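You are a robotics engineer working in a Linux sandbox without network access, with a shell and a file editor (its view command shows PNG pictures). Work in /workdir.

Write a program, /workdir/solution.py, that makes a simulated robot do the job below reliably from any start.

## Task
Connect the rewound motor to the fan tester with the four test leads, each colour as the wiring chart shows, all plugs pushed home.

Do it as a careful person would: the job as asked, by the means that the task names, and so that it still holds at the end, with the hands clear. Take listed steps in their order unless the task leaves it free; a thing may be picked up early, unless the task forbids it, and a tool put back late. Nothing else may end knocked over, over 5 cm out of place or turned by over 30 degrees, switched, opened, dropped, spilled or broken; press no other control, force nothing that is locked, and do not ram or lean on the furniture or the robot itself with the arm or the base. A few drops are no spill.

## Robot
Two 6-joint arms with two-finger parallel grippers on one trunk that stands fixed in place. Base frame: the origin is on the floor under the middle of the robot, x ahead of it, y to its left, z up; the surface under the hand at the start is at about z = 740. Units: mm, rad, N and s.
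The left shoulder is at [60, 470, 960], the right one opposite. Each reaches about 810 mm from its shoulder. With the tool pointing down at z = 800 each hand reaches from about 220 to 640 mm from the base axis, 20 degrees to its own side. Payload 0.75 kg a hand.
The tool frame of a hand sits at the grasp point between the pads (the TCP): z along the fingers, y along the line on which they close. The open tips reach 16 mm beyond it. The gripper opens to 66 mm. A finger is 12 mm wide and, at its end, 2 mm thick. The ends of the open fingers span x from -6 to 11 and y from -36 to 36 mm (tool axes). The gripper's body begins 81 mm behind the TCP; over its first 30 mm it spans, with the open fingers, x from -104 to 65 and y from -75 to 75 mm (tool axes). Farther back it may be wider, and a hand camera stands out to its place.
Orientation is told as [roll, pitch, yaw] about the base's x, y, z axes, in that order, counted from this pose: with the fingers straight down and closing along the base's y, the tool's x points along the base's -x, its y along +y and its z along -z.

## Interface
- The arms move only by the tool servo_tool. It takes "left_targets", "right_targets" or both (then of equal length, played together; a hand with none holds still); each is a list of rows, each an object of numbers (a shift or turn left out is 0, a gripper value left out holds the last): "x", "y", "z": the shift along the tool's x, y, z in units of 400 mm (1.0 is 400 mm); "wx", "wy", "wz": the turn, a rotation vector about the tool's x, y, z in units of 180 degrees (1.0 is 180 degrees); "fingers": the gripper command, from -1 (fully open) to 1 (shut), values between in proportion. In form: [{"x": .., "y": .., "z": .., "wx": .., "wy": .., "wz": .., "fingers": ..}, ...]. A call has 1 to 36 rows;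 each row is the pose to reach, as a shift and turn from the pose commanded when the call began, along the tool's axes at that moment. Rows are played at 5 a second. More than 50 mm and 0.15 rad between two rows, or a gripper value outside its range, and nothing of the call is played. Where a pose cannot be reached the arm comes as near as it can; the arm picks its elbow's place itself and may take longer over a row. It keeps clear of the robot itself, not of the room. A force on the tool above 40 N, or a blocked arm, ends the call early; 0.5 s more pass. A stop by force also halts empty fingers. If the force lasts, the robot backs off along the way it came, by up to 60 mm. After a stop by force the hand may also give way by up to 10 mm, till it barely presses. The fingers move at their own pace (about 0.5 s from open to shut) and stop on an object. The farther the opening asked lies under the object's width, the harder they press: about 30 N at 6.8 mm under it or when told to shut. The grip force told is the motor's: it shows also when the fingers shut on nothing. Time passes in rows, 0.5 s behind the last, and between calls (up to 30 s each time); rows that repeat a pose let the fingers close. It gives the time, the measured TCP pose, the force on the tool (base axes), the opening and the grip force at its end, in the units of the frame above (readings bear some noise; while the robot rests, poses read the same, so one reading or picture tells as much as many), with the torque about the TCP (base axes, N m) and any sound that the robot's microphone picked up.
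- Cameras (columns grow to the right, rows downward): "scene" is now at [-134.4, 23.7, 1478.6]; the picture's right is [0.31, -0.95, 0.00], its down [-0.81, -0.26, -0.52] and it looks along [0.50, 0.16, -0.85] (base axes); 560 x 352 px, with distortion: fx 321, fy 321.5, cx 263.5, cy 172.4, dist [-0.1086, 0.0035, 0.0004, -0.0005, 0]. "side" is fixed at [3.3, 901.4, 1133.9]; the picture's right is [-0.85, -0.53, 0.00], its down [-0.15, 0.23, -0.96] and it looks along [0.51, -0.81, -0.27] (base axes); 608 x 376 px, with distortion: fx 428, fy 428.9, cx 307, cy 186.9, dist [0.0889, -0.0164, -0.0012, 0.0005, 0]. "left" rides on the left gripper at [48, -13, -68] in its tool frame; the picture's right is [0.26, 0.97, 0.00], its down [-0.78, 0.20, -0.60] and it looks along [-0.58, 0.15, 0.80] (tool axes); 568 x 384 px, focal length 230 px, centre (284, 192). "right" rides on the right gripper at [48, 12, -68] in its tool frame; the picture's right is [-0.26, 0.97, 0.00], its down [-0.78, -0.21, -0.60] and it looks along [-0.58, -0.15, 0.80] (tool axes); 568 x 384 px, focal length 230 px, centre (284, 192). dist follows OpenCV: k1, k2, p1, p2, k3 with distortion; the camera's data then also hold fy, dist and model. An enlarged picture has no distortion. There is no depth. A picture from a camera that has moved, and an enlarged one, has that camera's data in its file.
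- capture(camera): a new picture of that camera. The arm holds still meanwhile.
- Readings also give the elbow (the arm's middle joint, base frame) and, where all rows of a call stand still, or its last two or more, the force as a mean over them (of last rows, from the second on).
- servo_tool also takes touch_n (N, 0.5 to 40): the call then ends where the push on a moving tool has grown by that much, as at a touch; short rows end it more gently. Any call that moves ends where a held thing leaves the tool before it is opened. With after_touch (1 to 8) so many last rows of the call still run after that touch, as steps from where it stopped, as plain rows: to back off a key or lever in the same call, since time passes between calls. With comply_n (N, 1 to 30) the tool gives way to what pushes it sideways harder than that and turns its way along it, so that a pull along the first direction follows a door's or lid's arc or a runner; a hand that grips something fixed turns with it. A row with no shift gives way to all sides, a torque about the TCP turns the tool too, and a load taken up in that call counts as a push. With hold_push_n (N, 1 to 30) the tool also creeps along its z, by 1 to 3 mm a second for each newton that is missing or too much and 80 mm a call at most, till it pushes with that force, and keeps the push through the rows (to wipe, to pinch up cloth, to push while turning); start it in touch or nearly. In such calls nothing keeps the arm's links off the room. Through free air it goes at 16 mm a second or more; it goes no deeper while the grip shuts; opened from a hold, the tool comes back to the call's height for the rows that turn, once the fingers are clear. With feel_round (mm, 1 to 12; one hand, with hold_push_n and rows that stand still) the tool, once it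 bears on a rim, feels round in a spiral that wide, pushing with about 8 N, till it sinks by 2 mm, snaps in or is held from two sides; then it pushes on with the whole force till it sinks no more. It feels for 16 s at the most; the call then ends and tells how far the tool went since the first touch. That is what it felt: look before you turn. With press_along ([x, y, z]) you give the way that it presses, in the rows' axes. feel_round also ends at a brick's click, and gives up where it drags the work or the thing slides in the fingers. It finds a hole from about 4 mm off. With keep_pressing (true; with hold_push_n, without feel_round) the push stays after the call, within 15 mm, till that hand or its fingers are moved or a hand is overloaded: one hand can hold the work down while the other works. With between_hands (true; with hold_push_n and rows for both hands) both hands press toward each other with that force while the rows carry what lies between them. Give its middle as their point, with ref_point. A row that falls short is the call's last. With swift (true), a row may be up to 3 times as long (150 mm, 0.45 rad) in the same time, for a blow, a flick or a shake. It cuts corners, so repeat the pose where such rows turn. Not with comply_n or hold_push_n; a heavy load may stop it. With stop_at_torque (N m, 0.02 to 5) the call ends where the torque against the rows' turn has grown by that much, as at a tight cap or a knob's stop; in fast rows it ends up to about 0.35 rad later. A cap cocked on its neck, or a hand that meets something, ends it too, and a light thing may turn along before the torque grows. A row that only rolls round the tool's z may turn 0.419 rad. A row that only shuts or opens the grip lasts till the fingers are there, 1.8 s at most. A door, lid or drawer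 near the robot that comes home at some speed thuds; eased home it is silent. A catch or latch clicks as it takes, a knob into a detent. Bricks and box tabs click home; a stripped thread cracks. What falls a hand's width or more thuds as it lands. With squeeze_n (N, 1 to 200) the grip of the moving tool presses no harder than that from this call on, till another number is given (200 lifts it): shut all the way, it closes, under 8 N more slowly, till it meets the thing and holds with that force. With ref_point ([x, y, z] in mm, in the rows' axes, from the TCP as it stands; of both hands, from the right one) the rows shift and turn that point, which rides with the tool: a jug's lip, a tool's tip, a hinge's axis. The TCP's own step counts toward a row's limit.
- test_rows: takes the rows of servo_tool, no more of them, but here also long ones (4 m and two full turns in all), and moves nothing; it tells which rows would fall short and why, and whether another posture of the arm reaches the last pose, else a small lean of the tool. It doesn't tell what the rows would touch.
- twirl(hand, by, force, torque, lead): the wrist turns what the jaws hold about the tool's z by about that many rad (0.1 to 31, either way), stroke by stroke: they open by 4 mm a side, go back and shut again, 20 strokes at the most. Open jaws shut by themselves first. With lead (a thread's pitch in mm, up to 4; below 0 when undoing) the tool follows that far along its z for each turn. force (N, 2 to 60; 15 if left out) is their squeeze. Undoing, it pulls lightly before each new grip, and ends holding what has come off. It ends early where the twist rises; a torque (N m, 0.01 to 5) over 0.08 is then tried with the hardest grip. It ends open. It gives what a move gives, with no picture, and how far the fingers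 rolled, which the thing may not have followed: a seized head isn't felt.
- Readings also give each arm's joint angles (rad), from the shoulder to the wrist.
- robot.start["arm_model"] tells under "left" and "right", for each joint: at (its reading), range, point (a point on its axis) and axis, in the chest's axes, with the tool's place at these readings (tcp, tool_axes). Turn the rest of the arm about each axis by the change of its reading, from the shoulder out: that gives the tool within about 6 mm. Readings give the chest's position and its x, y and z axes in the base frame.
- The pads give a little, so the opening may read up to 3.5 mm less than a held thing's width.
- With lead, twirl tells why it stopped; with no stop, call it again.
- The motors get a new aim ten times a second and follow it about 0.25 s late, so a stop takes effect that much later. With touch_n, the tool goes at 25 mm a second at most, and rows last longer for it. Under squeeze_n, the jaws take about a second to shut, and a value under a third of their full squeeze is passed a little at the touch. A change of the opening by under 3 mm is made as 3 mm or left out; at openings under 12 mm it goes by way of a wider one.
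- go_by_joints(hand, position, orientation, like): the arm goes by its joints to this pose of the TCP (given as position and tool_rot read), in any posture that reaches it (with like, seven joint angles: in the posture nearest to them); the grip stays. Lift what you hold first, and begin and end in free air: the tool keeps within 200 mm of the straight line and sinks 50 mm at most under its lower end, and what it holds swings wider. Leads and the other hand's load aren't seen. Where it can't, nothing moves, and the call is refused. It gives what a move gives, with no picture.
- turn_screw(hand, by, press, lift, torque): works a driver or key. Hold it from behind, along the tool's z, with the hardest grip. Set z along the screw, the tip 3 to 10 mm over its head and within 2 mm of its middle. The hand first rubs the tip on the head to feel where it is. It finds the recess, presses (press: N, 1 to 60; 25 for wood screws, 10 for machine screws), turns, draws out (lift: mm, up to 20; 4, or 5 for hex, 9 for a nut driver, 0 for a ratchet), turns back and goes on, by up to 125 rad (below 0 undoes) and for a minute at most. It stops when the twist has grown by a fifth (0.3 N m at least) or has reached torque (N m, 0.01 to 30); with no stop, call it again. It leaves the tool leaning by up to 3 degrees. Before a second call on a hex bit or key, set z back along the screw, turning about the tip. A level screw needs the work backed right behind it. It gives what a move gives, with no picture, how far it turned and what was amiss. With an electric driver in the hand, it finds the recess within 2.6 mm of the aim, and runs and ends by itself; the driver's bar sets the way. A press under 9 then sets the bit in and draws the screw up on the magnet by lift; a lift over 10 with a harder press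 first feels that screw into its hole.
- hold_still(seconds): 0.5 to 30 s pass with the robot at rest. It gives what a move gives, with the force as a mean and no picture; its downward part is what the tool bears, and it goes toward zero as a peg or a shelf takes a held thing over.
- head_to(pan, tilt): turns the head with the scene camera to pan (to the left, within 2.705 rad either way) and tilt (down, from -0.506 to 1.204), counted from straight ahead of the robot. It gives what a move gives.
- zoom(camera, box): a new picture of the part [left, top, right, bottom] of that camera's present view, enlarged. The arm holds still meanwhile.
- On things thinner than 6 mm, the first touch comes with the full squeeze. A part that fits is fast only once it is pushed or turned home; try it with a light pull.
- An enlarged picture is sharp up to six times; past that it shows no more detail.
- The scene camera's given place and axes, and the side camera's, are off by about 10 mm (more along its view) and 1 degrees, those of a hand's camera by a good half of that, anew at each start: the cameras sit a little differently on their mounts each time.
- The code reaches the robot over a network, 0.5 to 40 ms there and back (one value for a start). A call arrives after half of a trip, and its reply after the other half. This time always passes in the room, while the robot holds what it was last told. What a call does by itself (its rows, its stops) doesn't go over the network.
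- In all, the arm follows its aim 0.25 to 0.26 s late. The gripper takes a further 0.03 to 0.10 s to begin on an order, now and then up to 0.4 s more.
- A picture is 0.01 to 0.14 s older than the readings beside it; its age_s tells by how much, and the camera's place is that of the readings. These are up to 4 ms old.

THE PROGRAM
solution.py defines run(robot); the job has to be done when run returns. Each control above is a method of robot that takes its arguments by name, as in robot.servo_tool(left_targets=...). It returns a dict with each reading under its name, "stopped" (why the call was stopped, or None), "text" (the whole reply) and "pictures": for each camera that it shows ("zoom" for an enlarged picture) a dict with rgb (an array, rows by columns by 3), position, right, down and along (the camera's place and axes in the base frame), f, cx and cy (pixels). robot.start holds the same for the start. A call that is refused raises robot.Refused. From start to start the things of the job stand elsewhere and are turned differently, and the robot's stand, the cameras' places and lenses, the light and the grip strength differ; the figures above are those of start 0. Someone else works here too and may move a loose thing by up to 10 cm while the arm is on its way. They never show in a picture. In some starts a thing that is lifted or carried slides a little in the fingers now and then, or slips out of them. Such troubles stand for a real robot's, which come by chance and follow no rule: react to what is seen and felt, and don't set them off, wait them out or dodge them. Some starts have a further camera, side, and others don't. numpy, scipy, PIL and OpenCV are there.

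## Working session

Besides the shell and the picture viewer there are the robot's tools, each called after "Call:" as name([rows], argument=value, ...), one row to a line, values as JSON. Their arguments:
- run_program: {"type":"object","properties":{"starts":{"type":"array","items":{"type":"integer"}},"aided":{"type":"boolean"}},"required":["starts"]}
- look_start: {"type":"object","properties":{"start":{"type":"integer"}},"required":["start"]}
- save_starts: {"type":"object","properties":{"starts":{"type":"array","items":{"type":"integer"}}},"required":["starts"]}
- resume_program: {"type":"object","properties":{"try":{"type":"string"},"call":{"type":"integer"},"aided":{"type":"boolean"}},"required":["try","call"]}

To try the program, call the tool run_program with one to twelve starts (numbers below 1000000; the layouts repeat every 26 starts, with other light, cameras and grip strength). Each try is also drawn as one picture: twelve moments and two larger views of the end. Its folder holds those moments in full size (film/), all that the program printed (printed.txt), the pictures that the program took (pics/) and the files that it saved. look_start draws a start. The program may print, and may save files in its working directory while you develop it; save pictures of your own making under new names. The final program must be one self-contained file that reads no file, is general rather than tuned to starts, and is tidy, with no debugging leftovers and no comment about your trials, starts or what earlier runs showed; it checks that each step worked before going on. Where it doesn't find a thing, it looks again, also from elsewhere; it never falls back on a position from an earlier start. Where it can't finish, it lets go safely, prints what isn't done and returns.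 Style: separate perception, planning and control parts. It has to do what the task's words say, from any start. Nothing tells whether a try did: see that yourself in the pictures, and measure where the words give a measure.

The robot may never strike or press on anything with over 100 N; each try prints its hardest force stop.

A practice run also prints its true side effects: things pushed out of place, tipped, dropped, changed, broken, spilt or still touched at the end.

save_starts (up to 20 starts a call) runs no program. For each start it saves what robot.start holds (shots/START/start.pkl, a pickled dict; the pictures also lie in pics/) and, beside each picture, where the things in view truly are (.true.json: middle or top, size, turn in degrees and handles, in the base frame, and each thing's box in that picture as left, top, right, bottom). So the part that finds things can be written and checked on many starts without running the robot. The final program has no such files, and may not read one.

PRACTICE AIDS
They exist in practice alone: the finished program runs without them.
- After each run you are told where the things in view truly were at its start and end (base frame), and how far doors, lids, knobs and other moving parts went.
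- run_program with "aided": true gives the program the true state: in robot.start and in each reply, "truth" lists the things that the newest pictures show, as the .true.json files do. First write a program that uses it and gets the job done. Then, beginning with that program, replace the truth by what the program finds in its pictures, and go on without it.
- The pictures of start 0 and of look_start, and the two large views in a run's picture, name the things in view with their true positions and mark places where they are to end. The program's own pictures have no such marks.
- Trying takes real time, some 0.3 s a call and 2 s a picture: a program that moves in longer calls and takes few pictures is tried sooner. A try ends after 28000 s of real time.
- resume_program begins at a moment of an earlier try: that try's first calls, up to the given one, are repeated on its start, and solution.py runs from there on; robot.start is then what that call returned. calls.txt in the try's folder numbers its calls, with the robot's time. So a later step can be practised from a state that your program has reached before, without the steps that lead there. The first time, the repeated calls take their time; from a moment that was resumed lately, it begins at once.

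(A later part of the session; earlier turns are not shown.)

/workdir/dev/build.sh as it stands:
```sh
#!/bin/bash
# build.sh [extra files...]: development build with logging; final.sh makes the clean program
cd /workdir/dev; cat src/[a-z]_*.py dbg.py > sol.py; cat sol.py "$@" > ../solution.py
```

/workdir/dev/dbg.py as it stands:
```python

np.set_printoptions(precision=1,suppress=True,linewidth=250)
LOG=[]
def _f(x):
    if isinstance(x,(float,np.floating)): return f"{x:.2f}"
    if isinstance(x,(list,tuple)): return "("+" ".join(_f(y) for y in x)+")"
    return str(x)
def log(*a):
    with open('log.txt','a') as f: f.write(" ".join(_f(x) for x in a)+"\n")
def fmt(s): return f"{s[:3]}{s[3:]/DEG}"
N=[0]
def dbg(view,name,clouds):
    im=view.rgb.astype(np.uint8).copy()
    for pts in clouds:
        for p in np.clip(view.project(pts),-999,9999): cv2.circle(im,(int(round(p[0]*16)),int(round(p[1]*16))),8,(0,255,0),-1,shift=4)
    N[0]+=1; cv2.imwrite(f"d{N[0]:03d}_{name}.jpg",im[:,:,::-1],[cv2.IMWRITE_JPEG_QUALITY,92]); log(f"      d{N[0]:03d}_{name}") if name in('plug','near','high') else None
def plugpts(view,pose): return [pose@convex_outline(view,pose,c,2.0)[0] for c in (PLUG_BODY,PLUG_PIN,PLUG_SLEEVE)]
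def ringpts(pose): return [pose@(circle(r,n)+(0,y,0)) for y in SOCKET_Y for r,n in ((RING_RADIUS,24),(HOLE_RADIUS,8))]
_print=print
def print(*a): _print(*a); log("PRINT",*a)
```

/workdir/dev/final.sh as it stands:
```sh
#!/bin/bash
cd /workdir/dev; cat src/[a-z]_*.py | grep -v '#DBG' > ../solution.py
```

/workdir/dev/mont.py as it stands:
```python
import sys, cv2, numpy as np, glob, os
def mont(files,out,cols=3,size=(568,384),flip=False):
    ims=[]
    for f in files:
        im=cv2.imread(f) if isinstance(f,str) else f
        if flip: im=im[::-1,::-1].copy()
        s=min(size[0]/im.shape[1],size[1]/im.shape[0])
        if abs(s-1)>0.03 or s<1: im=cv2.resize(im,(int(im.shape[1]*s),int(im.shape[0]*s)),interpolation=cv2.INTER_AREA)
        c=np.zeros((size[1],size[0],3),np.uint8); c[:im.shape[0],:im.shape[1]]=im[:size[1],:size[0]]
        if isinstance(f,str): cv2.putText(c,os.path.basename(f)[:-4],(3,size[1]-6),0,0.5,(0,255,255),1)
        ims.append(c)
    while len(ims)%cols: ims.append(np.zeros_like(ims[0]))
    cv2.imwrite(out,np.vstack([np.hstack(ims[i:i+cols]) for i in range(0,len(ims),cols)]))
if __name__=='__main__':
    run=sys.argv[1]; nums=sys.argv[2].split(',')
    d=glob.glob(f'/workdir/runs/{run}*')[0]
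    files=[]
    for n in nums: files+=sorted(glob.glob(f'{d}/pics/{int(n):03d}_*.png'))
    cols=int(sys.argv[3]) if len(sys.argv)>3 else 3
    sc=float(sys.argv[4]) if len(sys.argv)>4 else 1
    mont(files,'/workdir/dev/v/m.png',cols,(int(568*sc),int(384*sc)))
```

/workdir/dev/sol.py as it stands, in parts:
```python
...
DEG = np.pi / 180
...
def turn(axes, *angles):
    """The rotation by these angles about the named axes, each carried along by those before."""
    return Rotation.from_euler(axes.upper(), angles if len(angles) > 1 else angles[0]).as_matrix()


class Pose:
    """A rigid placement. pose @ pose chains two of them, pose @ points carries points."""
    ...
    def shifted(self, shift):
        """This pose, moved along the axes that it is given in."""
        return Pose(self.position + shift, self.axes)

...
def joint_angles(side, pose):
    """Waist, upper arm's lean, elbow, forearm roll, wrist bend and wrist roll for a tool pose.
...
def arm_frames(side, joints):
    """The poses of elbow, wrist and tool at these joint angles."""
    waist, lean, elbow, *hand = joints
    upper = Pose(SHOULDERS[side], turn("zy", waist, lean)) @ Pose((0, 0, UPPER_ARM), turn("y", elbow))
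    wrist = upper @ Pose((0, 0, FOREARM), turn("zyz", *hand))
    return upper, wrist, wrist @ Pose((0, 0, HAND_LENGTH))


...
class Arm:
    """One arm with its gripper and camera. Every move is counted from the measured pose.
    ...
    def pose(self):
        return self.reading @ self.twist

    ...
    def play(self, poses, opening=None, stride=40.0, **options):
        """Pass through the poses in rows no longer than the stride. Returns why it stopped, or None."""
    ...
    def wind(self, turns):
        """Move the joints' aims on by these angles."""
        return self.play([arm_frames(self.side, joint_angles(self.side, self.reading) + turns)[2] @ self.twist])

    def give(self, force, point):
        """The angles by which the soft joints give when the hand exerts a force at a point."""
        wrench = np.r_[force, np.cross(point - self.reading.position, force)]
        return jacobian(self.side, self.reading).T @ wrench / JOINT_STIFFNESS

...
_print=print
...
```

```bash
cd /workdir/runs/017_start1; ls pics | grep png | sed -n 25,60p | tr '\n' ' '; echo; sed -n 60,110p calls.txt | tr '\n' ';'; ls d0[3-6]* | tr '\n' ' '
```

```text
041_zoom.png 044_zoom.png 047_zoom.png 048_zoom.png 054_zoom.png 055_zoom.png 058_zoom.png 059_zoom.png 085_zoom.png 086_zoom.png 089_zoom.png 093_zoom.png 094_zoom.png 095_zoom.png 096_zoom.png 102_zoom.png 113_zoom.png 114_zoom.png 115_zoom.png 116_zoom.png 120_zoom.png 130_zoom.png 131_zoom.png 132_zoom.png 134_zoom.png 138_zoom.png 147_zoom.png 148_zoom.png 149_zoom.png 150_zoom.png 154_zoom.png 164_zoom.png 165_zoom.png 166_zoom.png 167_zoom.png 171_zoom.png 
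60 73.5 s servo_tool;61 74.6 s servo_tool;62 75.4 s servo_tool;63 76.1 s servo_tool;64 76.8 s servo_tool;65 77.6 s servo_tool;66 78.3 s servo_tool;67 79.0 s servo_tool;68 79.8 s servo_tool;69 80.5 s servo_tool;70 81.4 s servo_tool;71 82.1 s servo_tool;72 83.2 s servo_tool;73 83.2 s zoom;74 83.3 s zoom;75 85.4 s servo_tool;76 86.9 s servo_tool;77 87.0 s zoom;78 94.8 s servo_tool;79 98.2 s servo_tool;80 98.2 s zoom;81 99.0 s zoom;82 99.8 s zoom;83 99.8 s zoom;84 108.4 s servo_tool;85 114.9 s servo_tool;86 115.0 s zoom;87 116.3 s servo_tool;88 117.3 s servo_tool;89 118.6 s servo_tool;90 119.6 s servo_tool;91 121.5 s servo_tool;92 129.4 s servo_tool;93 137.0 s servo_tool;94 137.0 s zoom;95 137.8 s zoom;96 138.6 s zoom;97 138.7 s zoom;98 147.1 s servo_tool;99 153.6 s servo_tool;100 153.7 s zoom;101 155.0 s servo_tool;102 156.0 s servo_tool;103 157.3 s servo_tool;104 158.2 s servo_tool;105 160.2 s servo_tool;106 168.1 s servo_tool;107 175.6 s servo_tool;108 175.7 s zoom;109 176.4 s zoom;110 177.2 s zoom;d030_wide.jpg d031_held.jpg d032_near.jpg d033_wide.jpg d034_held.jpg d035_near.jpg d036_wide.jpg d037_held.jpg d038_near.jpg d039_wide.jpg d040_held.jpg d041_near.jpg d042_wide.jpg d043_held.jpg d044_near.jpg d045_wide.jpg d046_plug.jpg d047_plug.jpg d048_plug.jpg d049_plug.jpg d050_plug.jpg d051_plug.jpg d052_plug.jpg d053_plug.jpg d054_plug.jpg d055_plug.jpg d056_plug.jpg d057_plug.jpg d058_held.jpg d059_high.jpg d060_held.jpg d061_near.jpg d062_wide.jpg d063_held.jpg d064_near.jpg d065_wide.jpg d066_held.jpg d067_near.jpg d068_wide.jpg d069_held.jpg 
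```

```bash
cd /workdir/dev; python - <<'E'
from mont import mont
d='/workdir/runs/017_start1/'
import glob
fs=[d+'pics/102_zoom.png',d+'pics/089_zoom.png',d+'d017_near.jpg',d+'d044_near.jpg',d+'d045_wide.jpg',d+'d046_plug.jpg',d+'d047_plug.jpg',d+'d048_plug.jpg',d+'d050_plug.jpg']
mont(fs,'v/m.png',3)
E
cd /workdir/runs/017_start1; awk '{print $1,$2,$4}' calls.txt | sed -n 185,275p | tr '\n' ';'
```

```text
185 383.8 zoom;186 385.6 servo_tool;187 385.6 zoom;188 386.6 servo_tool;189 387.4 servo_tool;190 387.4 zoom;191 388.2 servo_tool;192 389.0 servo_tool;193 390.6 servo_tool;194 390.7 zoom;195 392.2 servo_tool;196 394.0 servo_tool;197 394.0 zoom;198 394.1 zoom;199 400.3 servo_tool;200 400.4 zoom;201 402.8 servo_tool;202 402.8 zoom;203 402.9 zoom;204 404.5 servo_tool;205 406.1 servo_tool;206 407.6 servo_tool;207 407.6 zoom;208 407.7 zoom;209 410.0 servo_tool;210 410.0 zoom;211 410.0 zoom;212 411.3 servo_tool;213 412.9 servo_tool;214 414.5 servo_tool;215 416.0 servo_tool;216 417.6 servo_tool;217 417.6 zoom;218 417.6 zoom;219 419.4 servo_tool;220 419.4 zoom;221 419.4 zoom;222 421.5 servo_tool;223 421.6 zoom;224 421.6 zoom;225 422.5 servo_tool;226 423.2 servo_tool;227 423.9 servo_tool;228 424.7 servo_tool;229 425.4 servo_tool;230 426.2 servo_tool;231 426.9 servo_tool;232 427.7 servo_tool;233 428.7 servo_tool;234 429.5 servo_tool;235 430.2 servo_tool;236 430.9 servo_tool;237 431.7 servo_tool;238 432.4 servo_tool;239 433.2 servo_tool;240 433.9 servo_tool;241 434.6 servo_tool;242 435.7 servo_tool;243 435.7 zoom;244 435.8 zoom;245 437.5 servo_tool;246 439.0 servo_tool;247 439.1 zoom;248 447.2 servo_tool;249 454.0 servo_tool;250 454.0 zoom;251 454.9 zoom;252 455.7 zoom;253 455.9 zoom;254 464.2 servo_tool;255 469.9 servo_tool;256 470.0 zoom;257 470.0 zoom;258 471.8 servo_tool;259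 472.6 servo_tool;260 472.6 zoom;261 473.6 servo_tool;262 474.3 servo_tool;263 474.3 zoom;264 475.1 servo_tool;265 475.9 servo_tool;266 476.6 servo_tool;267 478.0 servo_tool;268 478.1 zoom;269 479.6 servo_tool;270 481.2 servo_tool;271 482.5 servo_tool;272 483.4 servo_tool;273 484.8 servo_tool;274 485.7 servo_tool;275 493.6 servo_tool;
```

View /workdir/dev/v/m.png

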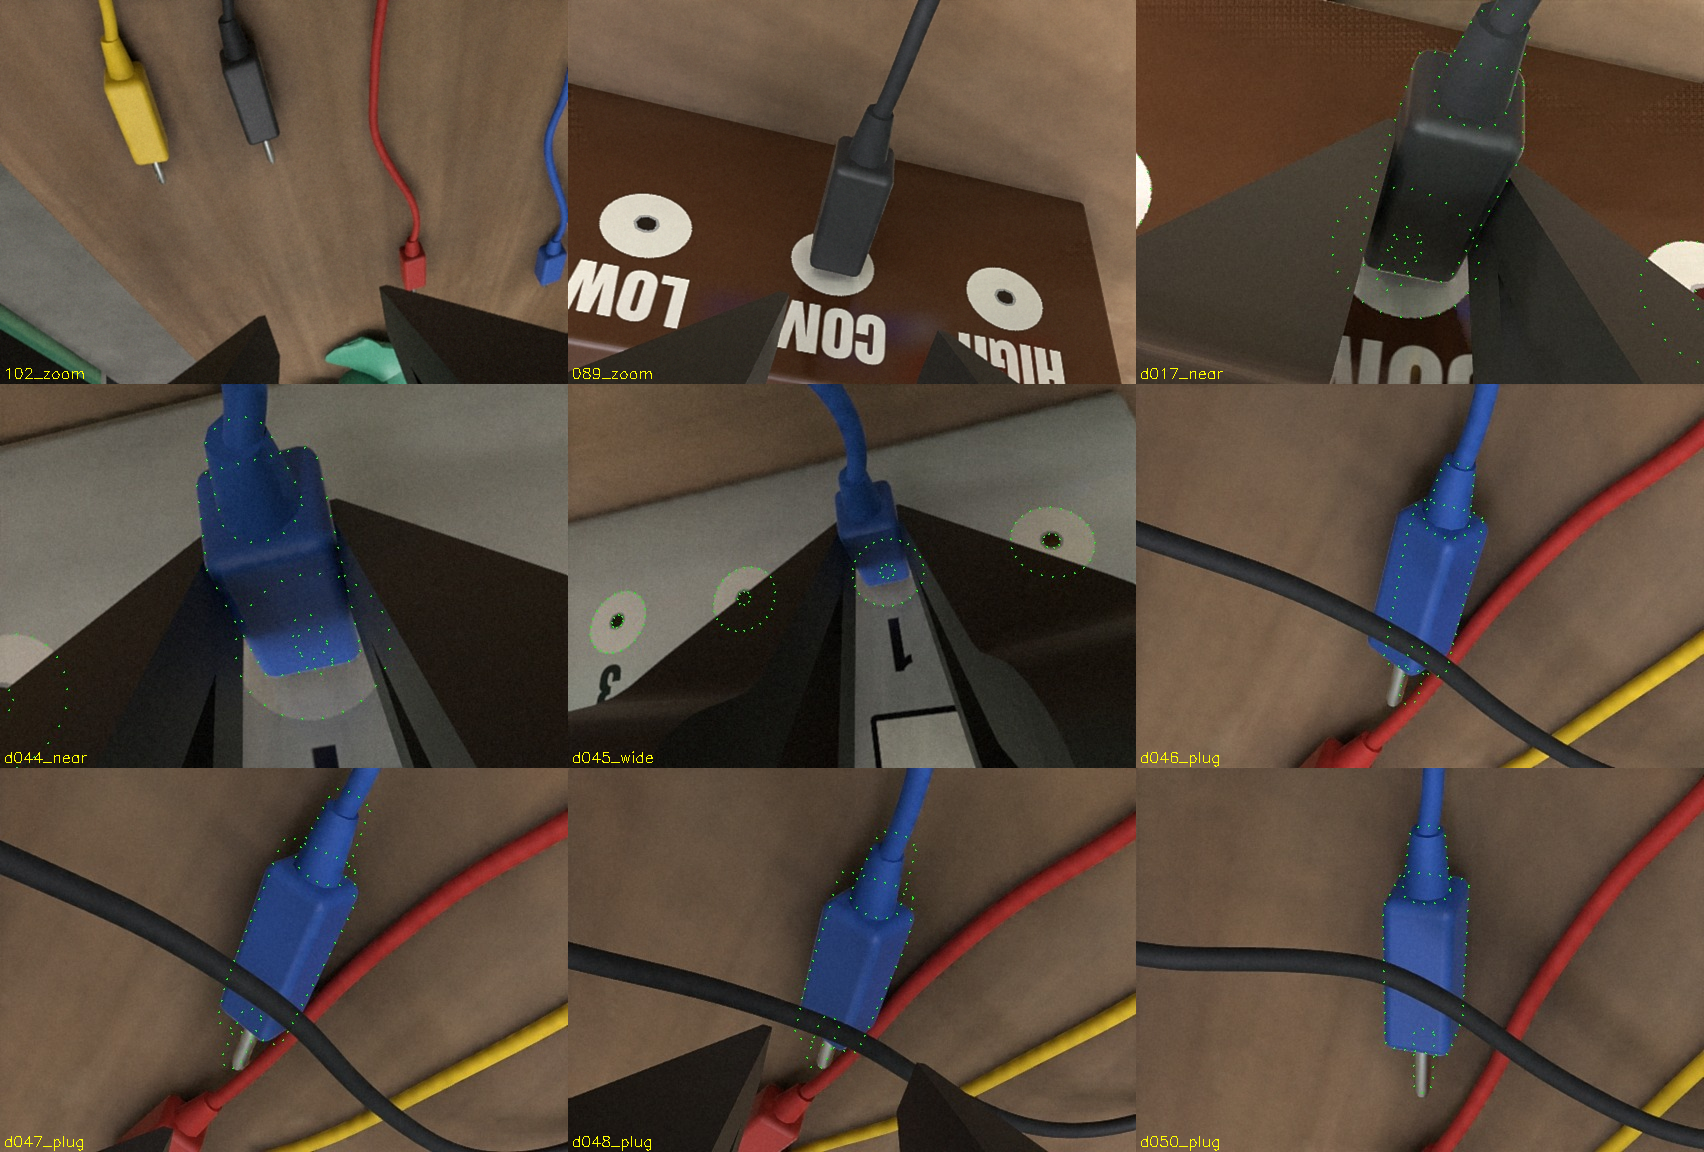

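```bash
cd /workdir/dev; cat > ehead.py <<'E'

def things(r):
    t=r['truth']; return t['things'] if isinstance(t,dict) else t
class Bare(Arm):
    def __init__(s,robot,side):
        s.robot,s.side,s.twist,s.snaps=robot,side,Pose(),0; s.read(robot.start)
    def read(s,r): Arm.read(s,r); s.reply=r
def truth(robot,side,colour):
    T=things(robot.capture(camera=side))
    return [(t['name'][:9],t['centre'],t['yaw']) for t in T if t['name'] in('rewound motor','fan tester') or (t['name']==colour+' test plug' and t['centre'][2]>770)]
E
cat > e5.py <<'E'
SIDE,COL,HEAD='right','blue',-1*DEG
def run(robot):
    a=Bare(robot,SIDE); A=turn('z',HEAD); n=A[:,0]; p0=a.pose
    def show(tag): _print(tag,(a.pose.position-p0.position)@A,Rotation.from_matrix(a.pose.axes@p0.axes.T).as_rotvec()/DEG,'F',a.force@A,'T',np.array(a.reply[SIDE+'_wrist_torque'])@A*100,a.snaps,(a.reply['stopped'] or '')[:60])
    show('start'); _print(list(robot.start)); _print(truth(robot,SIDE,COL))
    for F in range(2,22,2):
        body=a.pose@(0,0,13); mouth=body+n*22
        turns=a.give(2*(n-(0,0,0.4)),body)
        base=arm_frames(SIDE,joint_angles(SIDE,a.reading)+turns)[2]
        rows=[]
        for yaw,pitch in ((0,0),(3,0),(0,0),(-3,0),(0,0)) if F>=8 else ((0,0),):
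            rows.append(Pose(mouth,turn('z',yaw*DEG))@Pose(-mouth)@base)
        st=a.play(rows); show(F)
        if st or a.snaps: break
    _print(truth(robot,SIDE,COL)); _print(a.reply['text'])
E
./build.sh ehead.py e5.py
```

```text
(no output)
```

Call:
resume_program(try="017_start1", call=222, aided=true)

```text
start 1: the program ran to its end; ended at 433 s after 11 calls; force stops 0; side effects: tl blue lead b is still touched; picture: runs/018_start1/film.png
truly, at the start (base frame, mm): yellow test lead middle [335.0, 129.0, 743.0]; yellow test plug middle [382.0, 397.0, 746.0], turned 25.0 degrees; yellow test plug middle [280.0, -137.0, 746.0], turned 39.0 degrees; black test lead middle [325.0, 114.0, 745.0]; black test plug middle [323.0, 373.0, 746.0], turned -144.0 degrees; black test plug middle [320.0, -143.0, 746.0], turned -46.0 degrees; red test lead middle [371.0, 0.0, 743.0]; red test plug middle [379.0, 272.0, 746.0], turned -163.0 degrees; red test plug middle [379.0, -270.0, 746.0], turned -1.0 degrees; blue test lead middle [433.0, -51.0, 743.0]; blue test plug middle [399.0, 207.0, 746.0], turned -144.0 degrees; blue test plug middle [469.0, -308.0, 746.0], turned -10.0 degrees; fan tester middle [533.0, -48.0, 815.0], turned -91.0 degrees; rewound motor middle [558.0, 204.0, 805.0], turned -75.0 degrees; cabin fan rotor middle [337.0, -424.0, 754.0], turned -50.0 degrees
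truly, at the end (base frame, mm): yellow test lead middle [333.0, 129.0, 743.0]; yellow test plug middle [382.0, 397.0, 746.0], turned 47.0 degrees; yellow test plug middle [280.0, -137.0, 746.0], turned 170.0 degrees; black test lead middle [337.0, 91.0, 752.0]; black test plug middle [467.0, 204.0, 787.0], turned 59.0 degrees; black test plug middle [320.0, -143.0, 746.0], turned 171.0 degrees; red test lead middle [371.0, 0.0, 742.0]; red test plug middle [379.0, 272.0, 746.0], turned 69.0 degrees; red test plug middle [379.0, -270.0, 746.0], turned -1.0 degrees; blue test lead middle [376.0, 11.0, 758.0]; blue test plug middle [384.0, 205.0, 749.0], turned 15.0 degrees; blue test plug middle [451.0, -23.0, 787.0], turned 147.0 degrees; fan tester middle [533.0, -48.0, 815.0], turned -91.0 degrees; rewound motor middle [558.0, 204.0, 805.0], turned -75.0 degrees; wiring chart middle [770.0, 47.0, 928.0], turned -90.0 degrees; cabin fan rotor middle [337.0, -424.0, 754.0], turned -50.0 degrees
0 
['stopped', 'text', 'clock', 'left_position', 'left_tool_rot', 'left_contact_force', 'left_wrist_torque', 'left_grip_width', 'left_grip_force', 'left_joint angles', 'left_elbow', 'right_position', 'right_tool_rot', 'right_contact_force', 'right_wrist_torque', 'right_grip_width', 'right_grip_force', 'right_joint angles', 'right_elbow', "right joints allow a turn about the tool's z of", 'chest position', 'chest axes', 'head pan, tilt', 'stops so far', 'truth', 'pictures', 'arm_model']
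[('blue test', [446.0, -23.0, 788.0], -89.0), ('fan teste', [533.0, -48.0, 815.0], -91.0), ('rewound m', [558.0, 204.0, 805.0], -75.0)]
2 [ 0.4 -0.2  0. ] [-0.1  0.   0.3] F [-10.7  -9.6   4.6] T [ -5.1   6.9 -21. ] 0 
4 [ 1.5 -0.3  0.1] [-0.4  0.   0.7] F [-12.4  -9.7   3.6] T [ 6.   2.1 -2. ] 0 
6 [ 3.3 -0.8 -0.4] [-0.5 -0.3  1. ] F [-12.6  -7.9   4. ] T [-11.3  17.8 -11. ] 0 
8 [ 5.5  0.1 -1.2] [-0.5 -0.4  0.1] F [-9.3  4.   8.4] T [-25.1   7.6 -37. ] 0 
10 [ 5.9 -0.4 -1.8] [-0.8 -0.6  0.1] F [-12.6   5.2   7.5] T [-26.2   9.5 -34. ] 0 
12 [ 6.3 -0.7 -2.1] [-0.7 -0.9  0.2] F [-13.7   5.6   9. ] T [-21.5  28.6 -39. ] 0 
14 [ 6.5 -0.8 -2.2] [-1.  -1.   0.6] F [-15.5   4.9   9.1] T [-19.5  27.7 -33. ] 0 
16 [ 6.9 -0.7 -2.5] [-1.3 -1.   0.5] F [-19.2   5.7  10.8] T [-18.7  37.7 -41. ] 0 
18 [ 6.1 -0.6 -1.6] [-1.2 -1.   1.2] F [-2.8 -7.6 -2.4] T [24.8 14.4 20. ] 0 stopped in row 3 (right hand): the arm was blocked; the comm
[('blue test', [451.0, -23.0, 787.0], 147.0), ('fan teste', [533.0, -48.0, 815.0], -91.0), ('rewound m', [558.0, 204.0, 805.0], -75.0)]
clock: 432.5
left_position: [322.1, 539.5, 1006.3]
left_tool_rot: [-0.002, 0.021, 0.029]
left_contact_force: [-0.2, -0.9, 0.6]
left_wrist_torque: [-0.02, 0.01, 0.0]
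left_grip_width: 26.7
left_grip_force: 0.1
left_joint angles: [-0.258, -0.258, 0.0, 2.028, -0.003, 1.393, -0.229]
left_elbow: [42.0, 465.0, 1265.1]
right_position: [439.4, -24.9, 798.2]
right_tool_rot: [0.019, -0.493, -0.019]
right_contact_force: [-2.9, -7.6, -2.4]
right_wrist_torque: [0.25, 0.14, 0.2]
right_grip_width: 11.9
right_grip_force: 32.9
right_joint angles: [1.0, 0.838, 0.0, 1.229, -0.545, 0.862, 1.33]
right_elbow: [201.8, -249.0, 1116.8]
right joints allow a turn about the tool's z of: [1.571, -4.363]
chest position: [-0.0, 0.0, 960.0]
chest axes: [[1.0, 0.0, -0.0001], [0.0, 1.0, -0.0001], [0.0001, 0.0001, 1.0]]
head pan, tilt: [0.08, 0.798]
stops so far: 3
stopped in row 3 (right hand): the arm was blocked; the commanded pose is now the measured one
```

```bash
cd /workdir/dev; cat > e5.py <<'E'
SIDE,COL,HEAD='right','blue',-1*DEG
def run(robot):
    a=Bare(robot,SIDE); A=turn('z',HEAD); n=A[:,0]; p0=a.pose
    def show(tag): _print(tag,(a.pose.position-p0.position)@A,Rotation.from_matrix(a.pose.axes@p0.axes.T).as_rotvec()/DEG,'F',a.force@A,'T',np.array(a.reply[SIDE+'_wrist_torque'])@A*100,a.snaps,(a.reply['stopped'] or '')[:60])
    show('start')
    for F in range(2,22,2):
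        body=a.pose@(0,0,13)
        st=a.wind(a.give(2*(n+(0,0,0.15)),body)); show(F)
        if st or a.snaps: break
    _print([t for t in things(robot.capture(camera=SIDE)) if t['name']=='blue test plug' and t['centre'][2]>770])
E
./build.sh ehead.py e5.py
```

```text
(no output)
```

Call:
resume_program(try="017_start1", call=222, aided=true)

```text
start 1: the program ran to its end; ended at 429 s after 10 calls; force stops 0; side effects: tl blue lead b is still touched; picture: runs/019_start1/film.png
truly, at the start (base frame, mm): yellow test lead middle [335.0, 129.0, 743.0]; yellow test plug middle [382.0, 397.0, 746.0], turned 25.0 degrees; yellow test plug middle [280.0, -137.0, 746.0], turned 39.0 degrees; black test lead middle [325.0, 114.0, 745.0]; black test plug middle [323.0, 373.0, 746.0], turned -144.0 degrees; black test plug middle [320.0, -143.0, 746.0], turned -46.0 degrees; red test lead middle [371.0, 0.0, 743.0]; red test plug middle [379.0, 272.0, 746.0], turned -163.0 degrees; red test plug middle [379.0, -270.0, 746.0], turned -1.0 degrees; blue test lead middle [433.0, -51.0, 743.0]; blue test plug middle [399.0, 207.0, 746.0], turned -144.0 degrees; blue test plug middle [469.0, -308.0, 746.0], turned -10.0 degrees; fan tester middle [533.0, -48.0, 815.0], turned -91.0 degrees; rewound motor middle [558.0, 204.0, 805.0], turned -75.0 degrees; cabin fan rotor middle [337.0, -424.0, 754.0], turned -50.0 degrees
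truly, at the end (base frame, mm): yellow test lead middle [333.0, 129.0, 743.0]; yellow test plug middle [382.0, 397.0, 746.0], turned 47.0 degrees; yellow test plug middle [280.0, -137.0, 746.0], turned 170.0 degrees; black test lead middle [337.0, 91.0, 752.0]; black test plug middle [467.0, 204.0, 787.0], turned 59.0 degrees; black test plug middle [320.0, -143.0, 746.0], turned 171.0 degrees; red test lead middle [371.0, 0.0, 742.0]; red test plug middle [379.0, 272.0, 746.0], turned 69.0 degrees; red test plug middle [379.0, -270.0, 746.0], turned -1.0 degrees; blue test lead middle [377.0, 12.0, 760.0]; blue test plug middle [384.0, 205.0, 749.0], turned 15.0 degrees; blue test plug middle [455.0, -21.0, 789.0], turned 18.0 degrees; fan tester middle [535.0, -47.0, 815.0], turned -93.0 degrees; rewound motor middle [558.0, 204.0, 805.0], turned -75.0 degrees; wiring chart middle [770.0, 47.0, 928.0], turned -90.0 degrees; cabin fan rotor middle [337.0, -424.0, 754.0], turned -50.0 degrees
start [0. 0. 0.] [0. 0. 0.] F [-10.9 -12.8   4. ] T [  4.3 -16.9  -9. ] 0 
2 [ 0.8 -0.1  0.1] [-0.4  0.1  0.4] F [-14.4 -14.    3.3] T [11.1 -5.8 -1. ] 0 
4 [ 3.1 -0.2  0.1] [-0.1 -0.2  0.3] F [-7.7 -2.2  0.5] T [ -5.7  38.9 -22. ] 0 
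6 [ 3.5 -0.5 -0.1] [-0.4 -0.3  0.6] F [-13.9 -11.    0.4] T [20.5 26.4 -8. ] 0 
8 [ 4.3 -1.  -0.3] [-0.7 -0.4  1.2] F [-18.3 -12.6   0.3] T [13.5 27.2 -2. ] 0 
10 [ 4.6 -1.1 -0.3] [-0.7 -0.5  1.1] F [-19.4  -8.9  -0.4] T [-10.   55.8 -30. ] 0 
12 [ 5.5 -1.3 -0.3] [-0.6 -0.7  1.1] F [-22.9  -9.7   0.2] T [ 15.   56.3 -10. ] 0 
14 [ 6.3 -1.6 -0.4] [-0.9 -0.9  1.2] F [-22.7  -7.7  -1.5] T [  9.8  67.2 -21. ] 0 
16 [ 8.  -1.   0.5] [-1.1 -1.3  1.7] F [-25.1 -10.6  -3.6] T [ -0.2  67.  -34. ] 0 
18 [9.1 1.6 0.8] [-0.5 -1.8  1.7] F [-0.5 -1.3  0.1] T [ 11.3 -14.8   2. ] 0 stopped in row 1 (right hand): the arm was blocked; the comm
[{'name': 'blue test plug', 'centre': [455.0, -21.0, 789.0], 'size': [13.0, 13.0, 54.0], 'yaw': 18.0, 'tilt': 88, 'foot_top_z': [781.0, 796.0]}]
```

```bash
cd /workdir/dev; cat > e5.py <<'E'
SIDE,COL,HEAD='right','blue',-1*DEG
def run(robot):
    a=Bare(robot,SIDE); A=turn('z',HEAD); n=A[:,0]; p0=a.pose
    def show(tag): _print(tag,(a.pose@(0,0,13)-p0@(0,0,13))@A,Rotation.from_matrix(a.pose.axes@p0.axes.T).as_rotvec()/DEG,'F',a.force@A,'T',np.array(a.reply[SIDE+'_wrist_torque'])@A*100,a.snaps,(a.reply['stopped'] or '')[:60])
    show('start')
    for F in range(2,18,2):
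        body=a.pose@(0,0,13); mouth=body+n*22
        st=a.wind(a.give(2*(n+(0,0,0.0)),body)); show(F)
        if F>=6:
            for yaw in (-1.5,-1.5,1.5,1.5,1.5,-1.5):
                st=st or a.play([Pose(mouth,turn('z',yaw*DEG))@Pose(-mouth)@a.pose]); show(f'   {yaw}')
                if st or a.snaps: break
        if st or a.snaps: break
    _print([(t['name'],t['centre'],t['yaw'],t['tilt']) for t in things(robot.capture(camera=SIDE)) if t['name']=='fan tester' or t['name']=='blue test plug' and t['centre'][2]>770])
E
./build.sh ehead.py e5.py
```

```text
(no output)
```

Call:
resume_program(try="017_start1", call=222, aided=true)

```text
start 1: the program ran to its end; ended at 452 s after 42 calls; force stops 0; side effects: tl blue lead b is still touched; picture: runs/020_start1/film.png
truly, at the start (base frame, mm): yellow test lead middle [335.0, 129.0, 743.0]; yellow test plug middle [382.0, 397.0, 746.0], turned 25.0 degrees; yellow test plug middle [280.0, -137.0, 746.0], turned 39.0 degrees; black test lead middle [325.0, 114.0, 745.0]; black test plug middle [323.0, 373.0, 746.0], turned -144.0 degrees; black test plug middle [320.0, -143.0, 746.0], turned -46.0 degrees; red test lead middle [371.0, 0.0, 743.0]; red test plug middle [379.0, 272.0, 746.0], turned -163.0 degrees; red test plug middle [379.0, -270.0, 746.0], turned -1.0 degrees; blue test lead middle [433.0, -51.0, 743.0]; blue test plug middle [399.0, 207.0, 746.0], turned -144.0 degrees; blue test plug middle [469.0, -308.0, 746.0], turned -10.0 degrees; fan tester middle [533.0, -48.0, 815.0], turned -91.0 degrees; rewound motor middle [558.0, 204.0, 805.0], turned -75.0 degrees; cabin fan rotor middle [337.0, -424.0, 754.0], turned -50.0 degrees
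truly, at the end (base frame, mm): yellow test lead middle [333.0, 129.0, 743.0]; yellow test plug middle [382.0, 397.0, 746.0], turned 47.0 degrees; yellow test plug middle [280.0, -137.0, 746.0], turned 170.0 degrees; black test lead middle [337.0, 91.0, 752.0]; black test plug middle [467.0, 204.0, 787.0], turned 59.0 degrees; black test plug middle [320.0, -143.0, 746.0], turned 171.0 degrees; red test lead middle [371.0, 0.0, 743.0]; red test plug middle [379.0, 272.0, 746.0], turned 65.0 degrees; red test plug middle [379.0, -270.0, 746.0], turned -1.0 degrees; blue test lead middle [377.0, 12.0, 760.0]; blue test plug middle [385.0, 205.0, 749.0], turned 16.0 degrees; blue test plug middle [456.0, -23.0, 788.0], turned 34.0 degrees; fan tester middle [533.0, -48.0, 815.0], turned -91.0 degrees; rewound motor middle [558.0, 204.0, 805.0], turned -75.0 degrees; wiring chart middle [770.0, 47.0, 928.0], turned -90.0 degrees; cabin fan rotor middle [337.0, -424.0, 754.0], turned -50.0 degrees
5.2 -0.3 -1.1] [-0.9 -0.8  0. ] F [-9.3  4.9  4.8] T [-23.3  17.6 -44. ] 0 
   1.5 [ 5.  -0.6 -1.2] [-0.7 -0.8  1.1] F [-9.1  5.1  5.1] T [-25.2  10.6 -41. ] 0 
   -1.5 [ 4.8 -0.8 -1.1] [-0.7 -0.8  1.1] F [-15.   -8.1   0.4] T [19.8 10.3 11. ] 0 
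10 [ 4.9 -0.8 -1.1] [-0.7 -0.8  0.8] F [-10.5   3.1  -0.2] T [ -7.8  44.9 -21. ] 0 
   -1.5 [ 4.9 -1.  -1. ] [-0.6 -0.8  0.5] F [-18.8 -10.8  -2.2] T [27.5 28.5 21. ] 0 
   -1.5 [ 4.9 -0.4 -1.1] [-0.9 -0.8 -0.9] F [-20.  -10.   -2.2] T [26.5 29.5 24. ] 0 
   1.5 [ 5.1 -0.3 -1.2] [-0.9 -0.8 -1.1] F [-12.2   1.4   0.7] T [-10.6  33.8 -21. ] 0 
   1.5 [ 5.4 -0.5 -1.3] [-0.7 -0.8 -0.1] F [-10.5   5.6   4.6] T [-17.4  24.7 -42. ] 0 
   1.5 [ 5.6 -0.9 -1. ] [-0.4 -1.1  1.1] F [-11.1   5.6   5.5] T [-15.4  22.7 -45. ] 0 
   -1.5 [ 5.3 -1.2 -1. ] [-0.6 -1.1  1.1] F [-17.   -7.6  -0.6] T [32.3 38.6  5. ] 0 
12 [ 5.6 -1.7 -0.8] [-1.1 -0.9  1.4] F [-20.6  -9.   -2.6] T [20.4 34.4 12. ] 0 
   -1.5 [ 5.6 -1.3 -0.8] [-0.8 -0.9  0.4] F [-20.3 -10.5  -3. ] T [37.3 41.7 15. ] 0 
   -1.5 [ 5.7 -0.7 -0.8] [-1.  -0.8 -1.4] F [-19.8 -10.1  -3.3] T [36.3 41.6 21. ] 0 
   1.5 [ 5.9 -0.6 -0.8] [-1.  -0.9 -1.1] F [-14.1   3.    0.9] T [ -7.9  52.9 -30. ] 0 
   1.5 [ 6.2 -0.8 -1.1] [-0.9 -1.2  0. ] F [-12.4   5.6   3.7] T [-20.5  30.6 -43. ] 0 
   1.5 [ 6.4 -1.1 -1.1] [-1.3 -1.2  1.6] F [-15.    4.3   5.1] T [-33.2   9.4 -40. ] 0 
   -1.5 [ 6.3 -1.5 -1.3] [-1.4 -1.2  1.5] F [-19.7  -6.1  -0.9] T [15.8 11.3 17. ] 0 
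14 [ 6.4 -1.7 -1.3] [-1.4 -1.2  1.5] F [-21.4  -6.4  -1.7] T [ 6.5 31.1  5. ] 0 
   -1.5 [ 6.7 -1.6 -0.9] [-1.5 -1.2  0.5] F [-24.8 -10.1  -2.5] T [20.6 23.4 27. ] 0 
   -1.5 [ 6.8 -1.  -0.6] [-1.  -1.1 -1.1] F [-23.2 -10.2  -2.1] T [42.1 54.7  9. ] 0 
   1.5 [ 6.9 -1.  -0.6] [-1.3 -1.1 -0.7] F [-19.9  -4.4  -0.1] T [ 5.5 26.1 -3. ] 0 
   1.5 [ 7.4 -1.1 -0.9] [-1.1 -1.6  0.3] F [-14.8   6.    4.3] T [-20.6  35.6 -43. ] 0 
   1.5 [ 7.8 -1.5 -0.9] [-1.1 -1.6  1.7] F [-16.    7.3   3.6] T [-16.6  33.7 -50. ] 0 
   -1.5 [ 7.6 -1.8 -0.8] [-1.  -1.6  1.5] F [-20.9  -3.7  -3.3] T [30.4 34.5 11. ] 0 
16 [ 7.7 -2.2 -0.4] [-1.2 -1.5  1.7] F [-24.4  -9.5  -3.9] T [35.2 47.6 13. ] 0 
   -1.5 [ 8.8 -1.9  0.5] [-1.1 -1.6  0.6] F [-24.  -10.2  -4.2] T [35.2 45.6 17. ] 0 
   -1.5 [ 8.9 -1.3  0.3] [-1.4 -1.5 -0.9] F [-25.4  -9.7  -3.5] T [32.1 50.6 19. ] 0 
   1.5 [11.7 -1.2  0.1] [-1.  -1.7 -0.6] F [-13.9   7.9  -0.1] T [ -8.8  44.9 -31. ] 1 
[('blue test plug', [456.0, -23.0, 788.0], 34.0, 89), ('fan tester', [533.0, -48.0, 815.0], -91.0, 0)]
```

```bash
cd /workdir/dev; cat > e5.py <<'E'
SIDE,COL,HEAD='right','blue',-1*DEG
def run(robot):
    a=Bare(robot,SIDE); A=turn('z',HEAD); n=A[:,0]; p0=a.pose
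    def off(): return (a.pose@(0,0,13)-p0@(0,0,13))@A
    def show(tag): _print(tag,off(),Rotation.from_matrix(a.pose.axes@p0.axes.T).as_rotvec()/DEG,'F',a.force@A,'T',np.array(a.reply[SIDE+'_wrist_torque'])@A*100,a.snaps,(a.reply['stopped'] or '')[30:60])
    def tr(): _print([(t['centre'],t['yaw'],t['tilt']) for t in things(robot.capture(camera=SIDE)) if t['name']=='fan tester' or t['name']=='blue test plug' and t['centre'][2]>770])
    sent=joint_angles(SIDE,p0)
    def push(f,lead=0,point=13):
        nonlocal sent
        want=joint_angles(SIDE,p0.shifted(n*(off()[0]+lead)))+a.give(f,a.pose@(0,0,13)+n*(point-13))
        st=a.wind(want-sent); sent=want; return st
    for slant,point in ((0,13),(0.4,37),(0.4,13)):
        s0=a.snaps; _print('slant',slant,point)
        for F in list(range(2,17,2))+[16,16]:
            st=push(F*(n-(0,0,slant)),0,point); show(F)
            if st or a.snaps>s0: break
        tr()
        for F in range(-4,-30,-3):
            st=push(F*n+2*(-n),-14 if F==-4 else -14)
            if st or off()[0]<2: break
        show(f'pull {F}')
        for _ in range(3): push(0*n,0-off()[0])
        show('reset'); tr()
        if st: break
E
./build.sh ehead.py e5.py
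```

```text
(no output)
```

Call:
resume_program(try="017_start1", call=222, aided=true)

```text
start 1: the program ran to its end; ended at 455 s after 46 calls; force stops 0; side effects: tl blue lead b is still touched; picture: runs/021_start1/film.png
truly, at the start (base frame, mm): yellow test lead middle [335.0, 129.0, 743.0]; yellow test plug middle [382.0, 397.0, 746.0], turned 25.0 degrees; yellow test plug middle [280.0, -137.0, 746.0], turned 39.0 degrees; black test lead middle [325.0, 114.0, 745.0]; black test plug middle [323.0, 373.0, 746.0], turned -144.0 degrees; black test plug middle [320.0, -143.0, 746.0], turned -46.0 degrees; red test lead middle [371.0, 0.0, 743.0]; red test plug middle [379.0, 272.0, 746.0], turned -163.0 degrees; red test plug middle [379.0, -270.0, 746.0], turned -1.0 degrees; blue test lead middle [433.0, -51.0, 743.0]; blue test plug middle [399.0, 207.0, 746.0], turned -144.0 degrees; blue test plug middle [469.0, -308.0, 746.0], turned -10.0 degrees; fan tester middle [533.0, -48.0, 815.0], turned -91.0 degrees; rewound motor middle [558.0, 204.0, 805.0], turned -75.0 degrees; cabin fan rotor middle [337.0, -424.0, 754.0], turned -50.0 degrees
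truly, at the end (base frame, mm): yellow test lead middle [333.0, 129.0, 743.0]; yellow test plug middle [382.0, 397.0, 746.0], turned 41.0 degrees; yellow test plug middle [278.0, -137.0, 746.0], turned -152.0 degrees; black test lead middle [337.0, 91.0, 753.0]; black test plug middle [467.0, 204.0, 788.0], turned 75.0 degrees; black test plug middle [320.0, -143.0, 746.0], turned 157.0 degrees; red test lead middle [371.0, 0.0, 743.0]; red test plug middle [379.0, 272.0, 746.0], turned 79.0 degrees; red test plug middle [379.0, -270.0, 746.0], turned -1.0 degrees; blue test lead middle [368.0, 5.0, 758.0]; blue test plug middle [385.0, 207.0, 749.0], turned 16.0 degrees; blue test plug middle [442.0, -28.0, 786.0], turned 138.0 degrees; fan tester middle [533.0, -48.0, 815.0], turned -91.0 degrees; rewound motor middle [558.0, 204.0, 805.0], turned -75.0 degrees; wiring chart middle [770.0, 47.0, 928.0], turned -90.0 degrees; cabin fan rotor middle [337.0, -424.0, 754.0], turned -50.0 degrees
6.0, -23.0, 788.0], 132.0, 91), ([533.0, -48.0, 815.0], -91.0, 0)]
pull -13 [-45.3  26.5  -7.5] [1.2 3.  2.6] F [0.2 0.7 1.4] T [  2.3 -17.    9. ] 1 
reset [-0.9 -0.2 -3. ] [-0.2  0.4  0.8] F [-11.4 -12.5   3.3] T [18.   2.3 -2. ] 1 
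[([445.0, -23.0, 785.0], 178.0, 96), ([533.0, -48.0, 815.0], -91.0, 0)]
slant 0.4 37
2 [-0.9 -0.2 -3.1] [-0.4  0.3  0.6] F [-12.9 -11.2   3.8] T [18.   2.3  0. ] 1 
4 [-0.3 -0.4 -3.4] [-0.6  0.1  0.6] F [-10.1  -5.    3.8] T [ -2.4  24.  -18. ] 1 
6 [-0.1 -0.4 -3.4] [-0.6  0.1  0.6] F [-13.2  -6.2   4.2] T [ -2.2  12.  -19. ] 1 
8 [ 0.7 -0.4 -3.6] [-0.5 -0.   0.7] F [-13.6  -1.6   5. ] T [-10.4  24.8 -30. ] 1 
10 [ 1.6 -0.8 -3.7] [-0.7 -0.2  0.9] F [-20.3 -11.3   4.5] T [25.7 19.5 -8. ] 1 
12 [ 2.4 -1.  -3.8] [-0.9 -0.3  1. ] F [-22.4  -6.4   7.1] T [ -3.9  51.9 -23. ] 1 
14 [ 2.5 -1.1 -3.8] [-0.9 -0.3  1. ] F [-26.5  -9.6   7.5] T [  0.3  41.  -18. ] 1 
16 [ 1.8  0.  -3.6] [-1.1 -0.4  0.9] F [-0.9  0.6  2.4] T [ 5.8 10.1  7. ] 1  the arm was blocked; the comm
[([448.0, -23.0, 785.0], 170.0, 96), ([533.0, -48.0, 815.0], -91.0, 0)]
pull -4 [-107.1   49.2  -18.4] [-0.2  4.1  7.5] F [ 2.4  7.7 -5.3] T [18.2 -8.7 10. ] 1 
reset [-65.9  40.3  -5.4] [0.5 2.7 5.5] F [-3.2 -6.4 -0.7] T [16.9  6.3  5. ] 1 
[([381.0, 18.0, 782.0], -23.0, 89), ([533.0, -48.0, 815.0], -91.0, 0)]
slant 0.4 13
2 [-123.3   25.6  -13.4] [-1.   2.2  4.9] F [ 4.2 12.2 -5. ] T [-17.1   4.7 -13. ] 1 
4 [-168.8   16.   -12.8] [-1.1  1.4  4.1] F [ 3.9  9.6 -5.2] T [19.8 10.3  3. ] 1 
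6 [-169.9    0.9   -9.5] [ 0.5  0.1 -2.3] F [14.1 14.9 -6.6] T [-12.6  33.8 -71. ] 1 
8 [-173.2    0.5   -5.7] [-0.7 -0.3 -0.5] F [ 7.5  8.1 -0.2] T [21.9 62.4  9. ] 1 
10 [-178.2    2.    -3.6] [-0.9 -0.6  0.4] F [ 6.1  8.5 -1.5] T [16.  57.3 -9. ] 1 
12 [-178.5    0.2   -3.2] [-0.7 -0.9 -0.3] F [ 5.3 11.9  0.5] T [ -9.9  53.8 -32. ] 1 
14 [-178.9   -0.4   -3. ] [-0.8 -0.9 -0.1] F [ 3.4  7.3 -0.3] T [ 17.1  49.3 -17. ] 1 
16 [-176.8   -2.3   -2.2] [-1.2 -1.6  0.4] F [ 1.9 10.9  1.7] T [-20.8  45.6 -34. ] 1 
16 [-176.3   -2.7   -2.2] [-1.3 -1.6  0.5] F [-0.3  5.4 -0.1] T [ -9.5  30.8 -19. ] 1 
16 [-174.1   -3.8   -2.4] [-1.6 -1.6  0.8] F [ 1.5  3.8 -1.3] T [ 2. -1. -5.] 1 
[([275.0, -22.0, 787.0], 175.0, 94), ([533.0, -48.0, 815.0], -91.0, 0)]
pull -4 [-204.5    2.2   -2.1] [-1.2 -0.3  2.4] F [2.8 7.5 0.2] T [ 0.6 21.   7. ] 1 
reset [-4.7 -5.3 -2.4] [-2.  -0.3  1. ] F [ -7.9 -11.7   2.4] T [  9.2 -10.8   7. ] 1 
[([442.0, -28.0, 786.0], 138.0, 92), ([533.0, -48.0, 815.0], -91.0, 0)]
```

```bash
cd /workdir/runs; cat $(ls -d 0* | tail -1)/printed.txt | cut -c1-150
```

```text
slant 0 13
2 [ 0.6 -0.1 -0. ] [-0.3  0.   0.4] F [-13.7 -13.4   3.7] T [13.1 -5.8 -2. ] 0 
4 [ 1.8 -0.4  0.2] [-0.2 -0.   0.6] F [-11.4  -8.2   2.2] T [-17.4  23.7 -17. ] 0 
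6 [ 4.4 -0.6  0. ] [-0.4 -0.3  0.8] F [-17.4 -14.8   2.5] T [19.9  8.3 -5. ] 0 
8 [ 5.4 -0.7 -0.4] [-0.7 -0.3  0.7] F [-22.4 -16.2   3.8] T [ 16.7  18.3 -10. ] 0 
10 [ 6.3 -1.  -0.5] [-0.8 -0.4  0.7] F [-26.1 -15.4   3.8] T [ 10.5  30.2 -29. ] 0 
12 [ 7.7 -0.8 -0.6] [-1.  -0.6  0.8] F [-25.8 -13.4   4.1] T [ -1.8  45.  -32. ] 0 
14 [10.6 -1.3 -0.6] [-1.2 -0.8  1.5] F [-31.  -17.2   2.1] T [ 8.5 28.2 -7. ] 1 
[([456.0, -23.0, 788.0], 132.0, 91), ([533.0, -48.0, 815.0], -91.0, 0)]
pull -13 [-45.3  26.5  -7.5] [1.2 3.  2.6] F [0.2 0.7 1.4] T [  2.3 -17.    9. ] 1 
reset [-0.9 -0.2 -3. ] [-0.2  0.4  0.8] F [-11.4 -12.5   3.3] T [18.   2.3 -2. ] 1 
[([445.0, -23.0, 785.0], 178.0, 96), ([533.0, -48.0, 815.0], -91.0, 0)]
slant 0.4 37
2 [-0.9 -0.2 -3.1] [-0.4  0.3  0.6] F [-12.9 -11.2   3.8] T [18.   2.3  0. ] 1 
4 [-0.3 -0.4 -3.4] [-0.6  0.1  0.6] F [-10.1  -5.    3.8] T [ -2.4  24.  -18. ] 1 
6 [-0.1 -0.4 -3.4] [-0.6  0.1  0.6] F [-13.2  -6.2   4.2] T [ -2.2  12.  -19. ] 1 
8 [ 0.7 -0.4 -3.6] [-0.5 -0.   0.7] F [-13.6  -1.6   5. ] T [-10.4  24.8 -30. ] 1 
10 [ 1.6 -0.8 -3.7] [-0.7 -0.2  0.9] F [-20.3 -11.3   4.5] T [25.7 19.5 -8. ] 1 
12 [ 2.4 -1.  -3.8] [-0.9 -0.3  1. ] F [-22.4  -6.4   7.1] T [ -3.9  51.9 -23. ] 1 
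14 [ 2.5 -1.1 -3.8] [-0.9 -0.3  1. ] F [-26.5  -9.6   7.5] T [  0.3  41.  -18. ] 1 
16 [ 1.8  0.  -3.6] [-1.1 -0.4  0.9] F [-0.9  0.6  2.4] T [ 5.8 10.1  7. ] 1  the arm was blocked; the comm
[([448.0, -23.0, 785.0], 170.0, 96), ([533.0, -48.0, 815.0], -91.0, 0)]
pull -4 [-107.1   49.2  -18.4] [-0.2  4.1  7.5] F [ 2.4  7.7 -5.3] T [18.2 -8.7 10. ] 1 
reset [-65.9  40.3  -5.4] [0.5 2.7 5.5] F [-3.2 -6.4 -0.7] T [16.9  6.3  5. ] 1 
[([381.0, 18.0, 782.0], -23.0, 89), ([533.0, -48.0, 815.0], -91.0, 0)]
slant 0.4 13
2 [-123.3   25.6  -13.4] [-1.   2.2  4.9] F [ 4.2 12.2 -5. ] T [-17.1   4.7 -13. ] 1 
4 [-168.8   16.   -12.8] [-1.1  1.4  4.1] F [ 3.9  9.6 -5.2] T [19.8 10.3  3. ] 1 
6 [-169.9    0.9   -9.5] [ 0.5  0.1 -2.3] F [14.1 14.9 -6.6] T [-12.6  33.8 -71. ] 1 
8 [-173.2    0.5   -5.7] [-0.7 -0.3 -0.5] F [ 7.5  8.1 -0.2] T [21.9 62.4  9. ] 1 
10 [-178.2    2.    -3.6] [-0.9 -0.6  0.4] F [ 6.1  8.5 -1.5] T [16.  57.3 -9. ] 1 
12 [-178.5    0.2   -3.2] [-0.7 -0.9 -0.3] F [ 5.3 11.9  0.5] T [ -9.9  53.8 -32. ] 1 
14 [-178.9   -0.4   -3. ] [-0.8 -0.9 -0.1] F [ 3.4  7.3 -0.3] T [ 17.1  49.3 -17. ] 1 
16 [-176.8   -2.3   -2.2] [-1.2 -1.6  0.4] F [ 1.9 10.9  1.7] T [-20.8  45.6 -34. ] 1 
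16 [-176.3   -2.7   -2.2] [-1.3 -1.6  0.5] F [-0.3  5.4 -0.1] T [ -9.5  30.8 -19. ] 1 
16 [-174.1   -3.8   -2.4] [-1.6 -1.6  0.8] F [ 1.5  3.8 -1.3] T [ 2. -1. -5.] 1 
[([275.0, -22.0, 787.0], 175.0, 94), ([533.0, -48.0, 815.0], -91.0, 0)]
pull -4 [-204.5    2.2   -2.1] [-1.2 -0.3  2.4] F [2.8 7.5 0.2] T [ 0.6 21.   7. ] 1 
reset [-4.7 -5.3 -2.4] [-2.  -0.3  1. ] F [ -7.9 -11.7   2.4] T [  9.2 -10.8   7. ] 1 
[([442.0, -28.0, 786.0], 138.0, 92), ([533.0, -48.0, 815.0], -91.0, 0)]
```

```bash
cd /workdir/dev; sed -n 42,53p ../runs/017_start1/calls.txt | tr '\n' ';'; cat > e6.py <<'E'
def run(robot):
    a=Bare(robot,SIDE); A=turn('z',HEAD); n=A[:,0]; p0=a.pose
    def off(): return (a.pose@(0,0,13)-p0@(0,0,13))@A
    def show(tag): _print(tag,off(),Rotation.from_matrix(a.pose.axes@p0.axes.T).as_rotvec()@A/DEG,'F',np.round(a.force@A),a.snaps,(a.reply['stopped'] or '')[30:60])
    def tr(): _print([(t['centre'],t['yaw'],t['tilt']) for t in things(robot.capture(camera=SIDE)) if t['name']==INST or t['name']==COL+' test plug' and t['centre'][2]>770])
    sent=joint_angles(SIDE,p0)
    def push(f,point):
        nonlocal sent
        want=joint_angles(SIDE,p0.shifted(n*min(off()[0],11)))+a.give(f,a.pose@(0,0,13)+n*(point-13))
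        st=a.wind(want-sent); sent=want; return st
    for F in np.arange(2,24,1.5):
        st=push(F*n-(0,0,DOWN(F)),POINT); show(F)
        if st or a.snaps or off()[0]>15: break
    tr()
E
echo "SIDE,COL,HEAD,INST,POINT='left','black',15*DEG,'rewound motor',35; DOWN=lambda F:0" > e0.py; ./build.sh ehead.py e0.py e6.py
```

```text
42 58.7 s servo_tool;43 60.3 s servo_tool;44 61.8 s servo_tool;45 63.5 s servo_tool;46 63.5 s zoom;47 63.5 s zoom;48 65.8 s servo_tool;49 65.9 s zoom;50 65.9 s zoom;51 66.8 s servo_tool;52 67.6 s servo_tool;53 68.3 s servo_tool;
```

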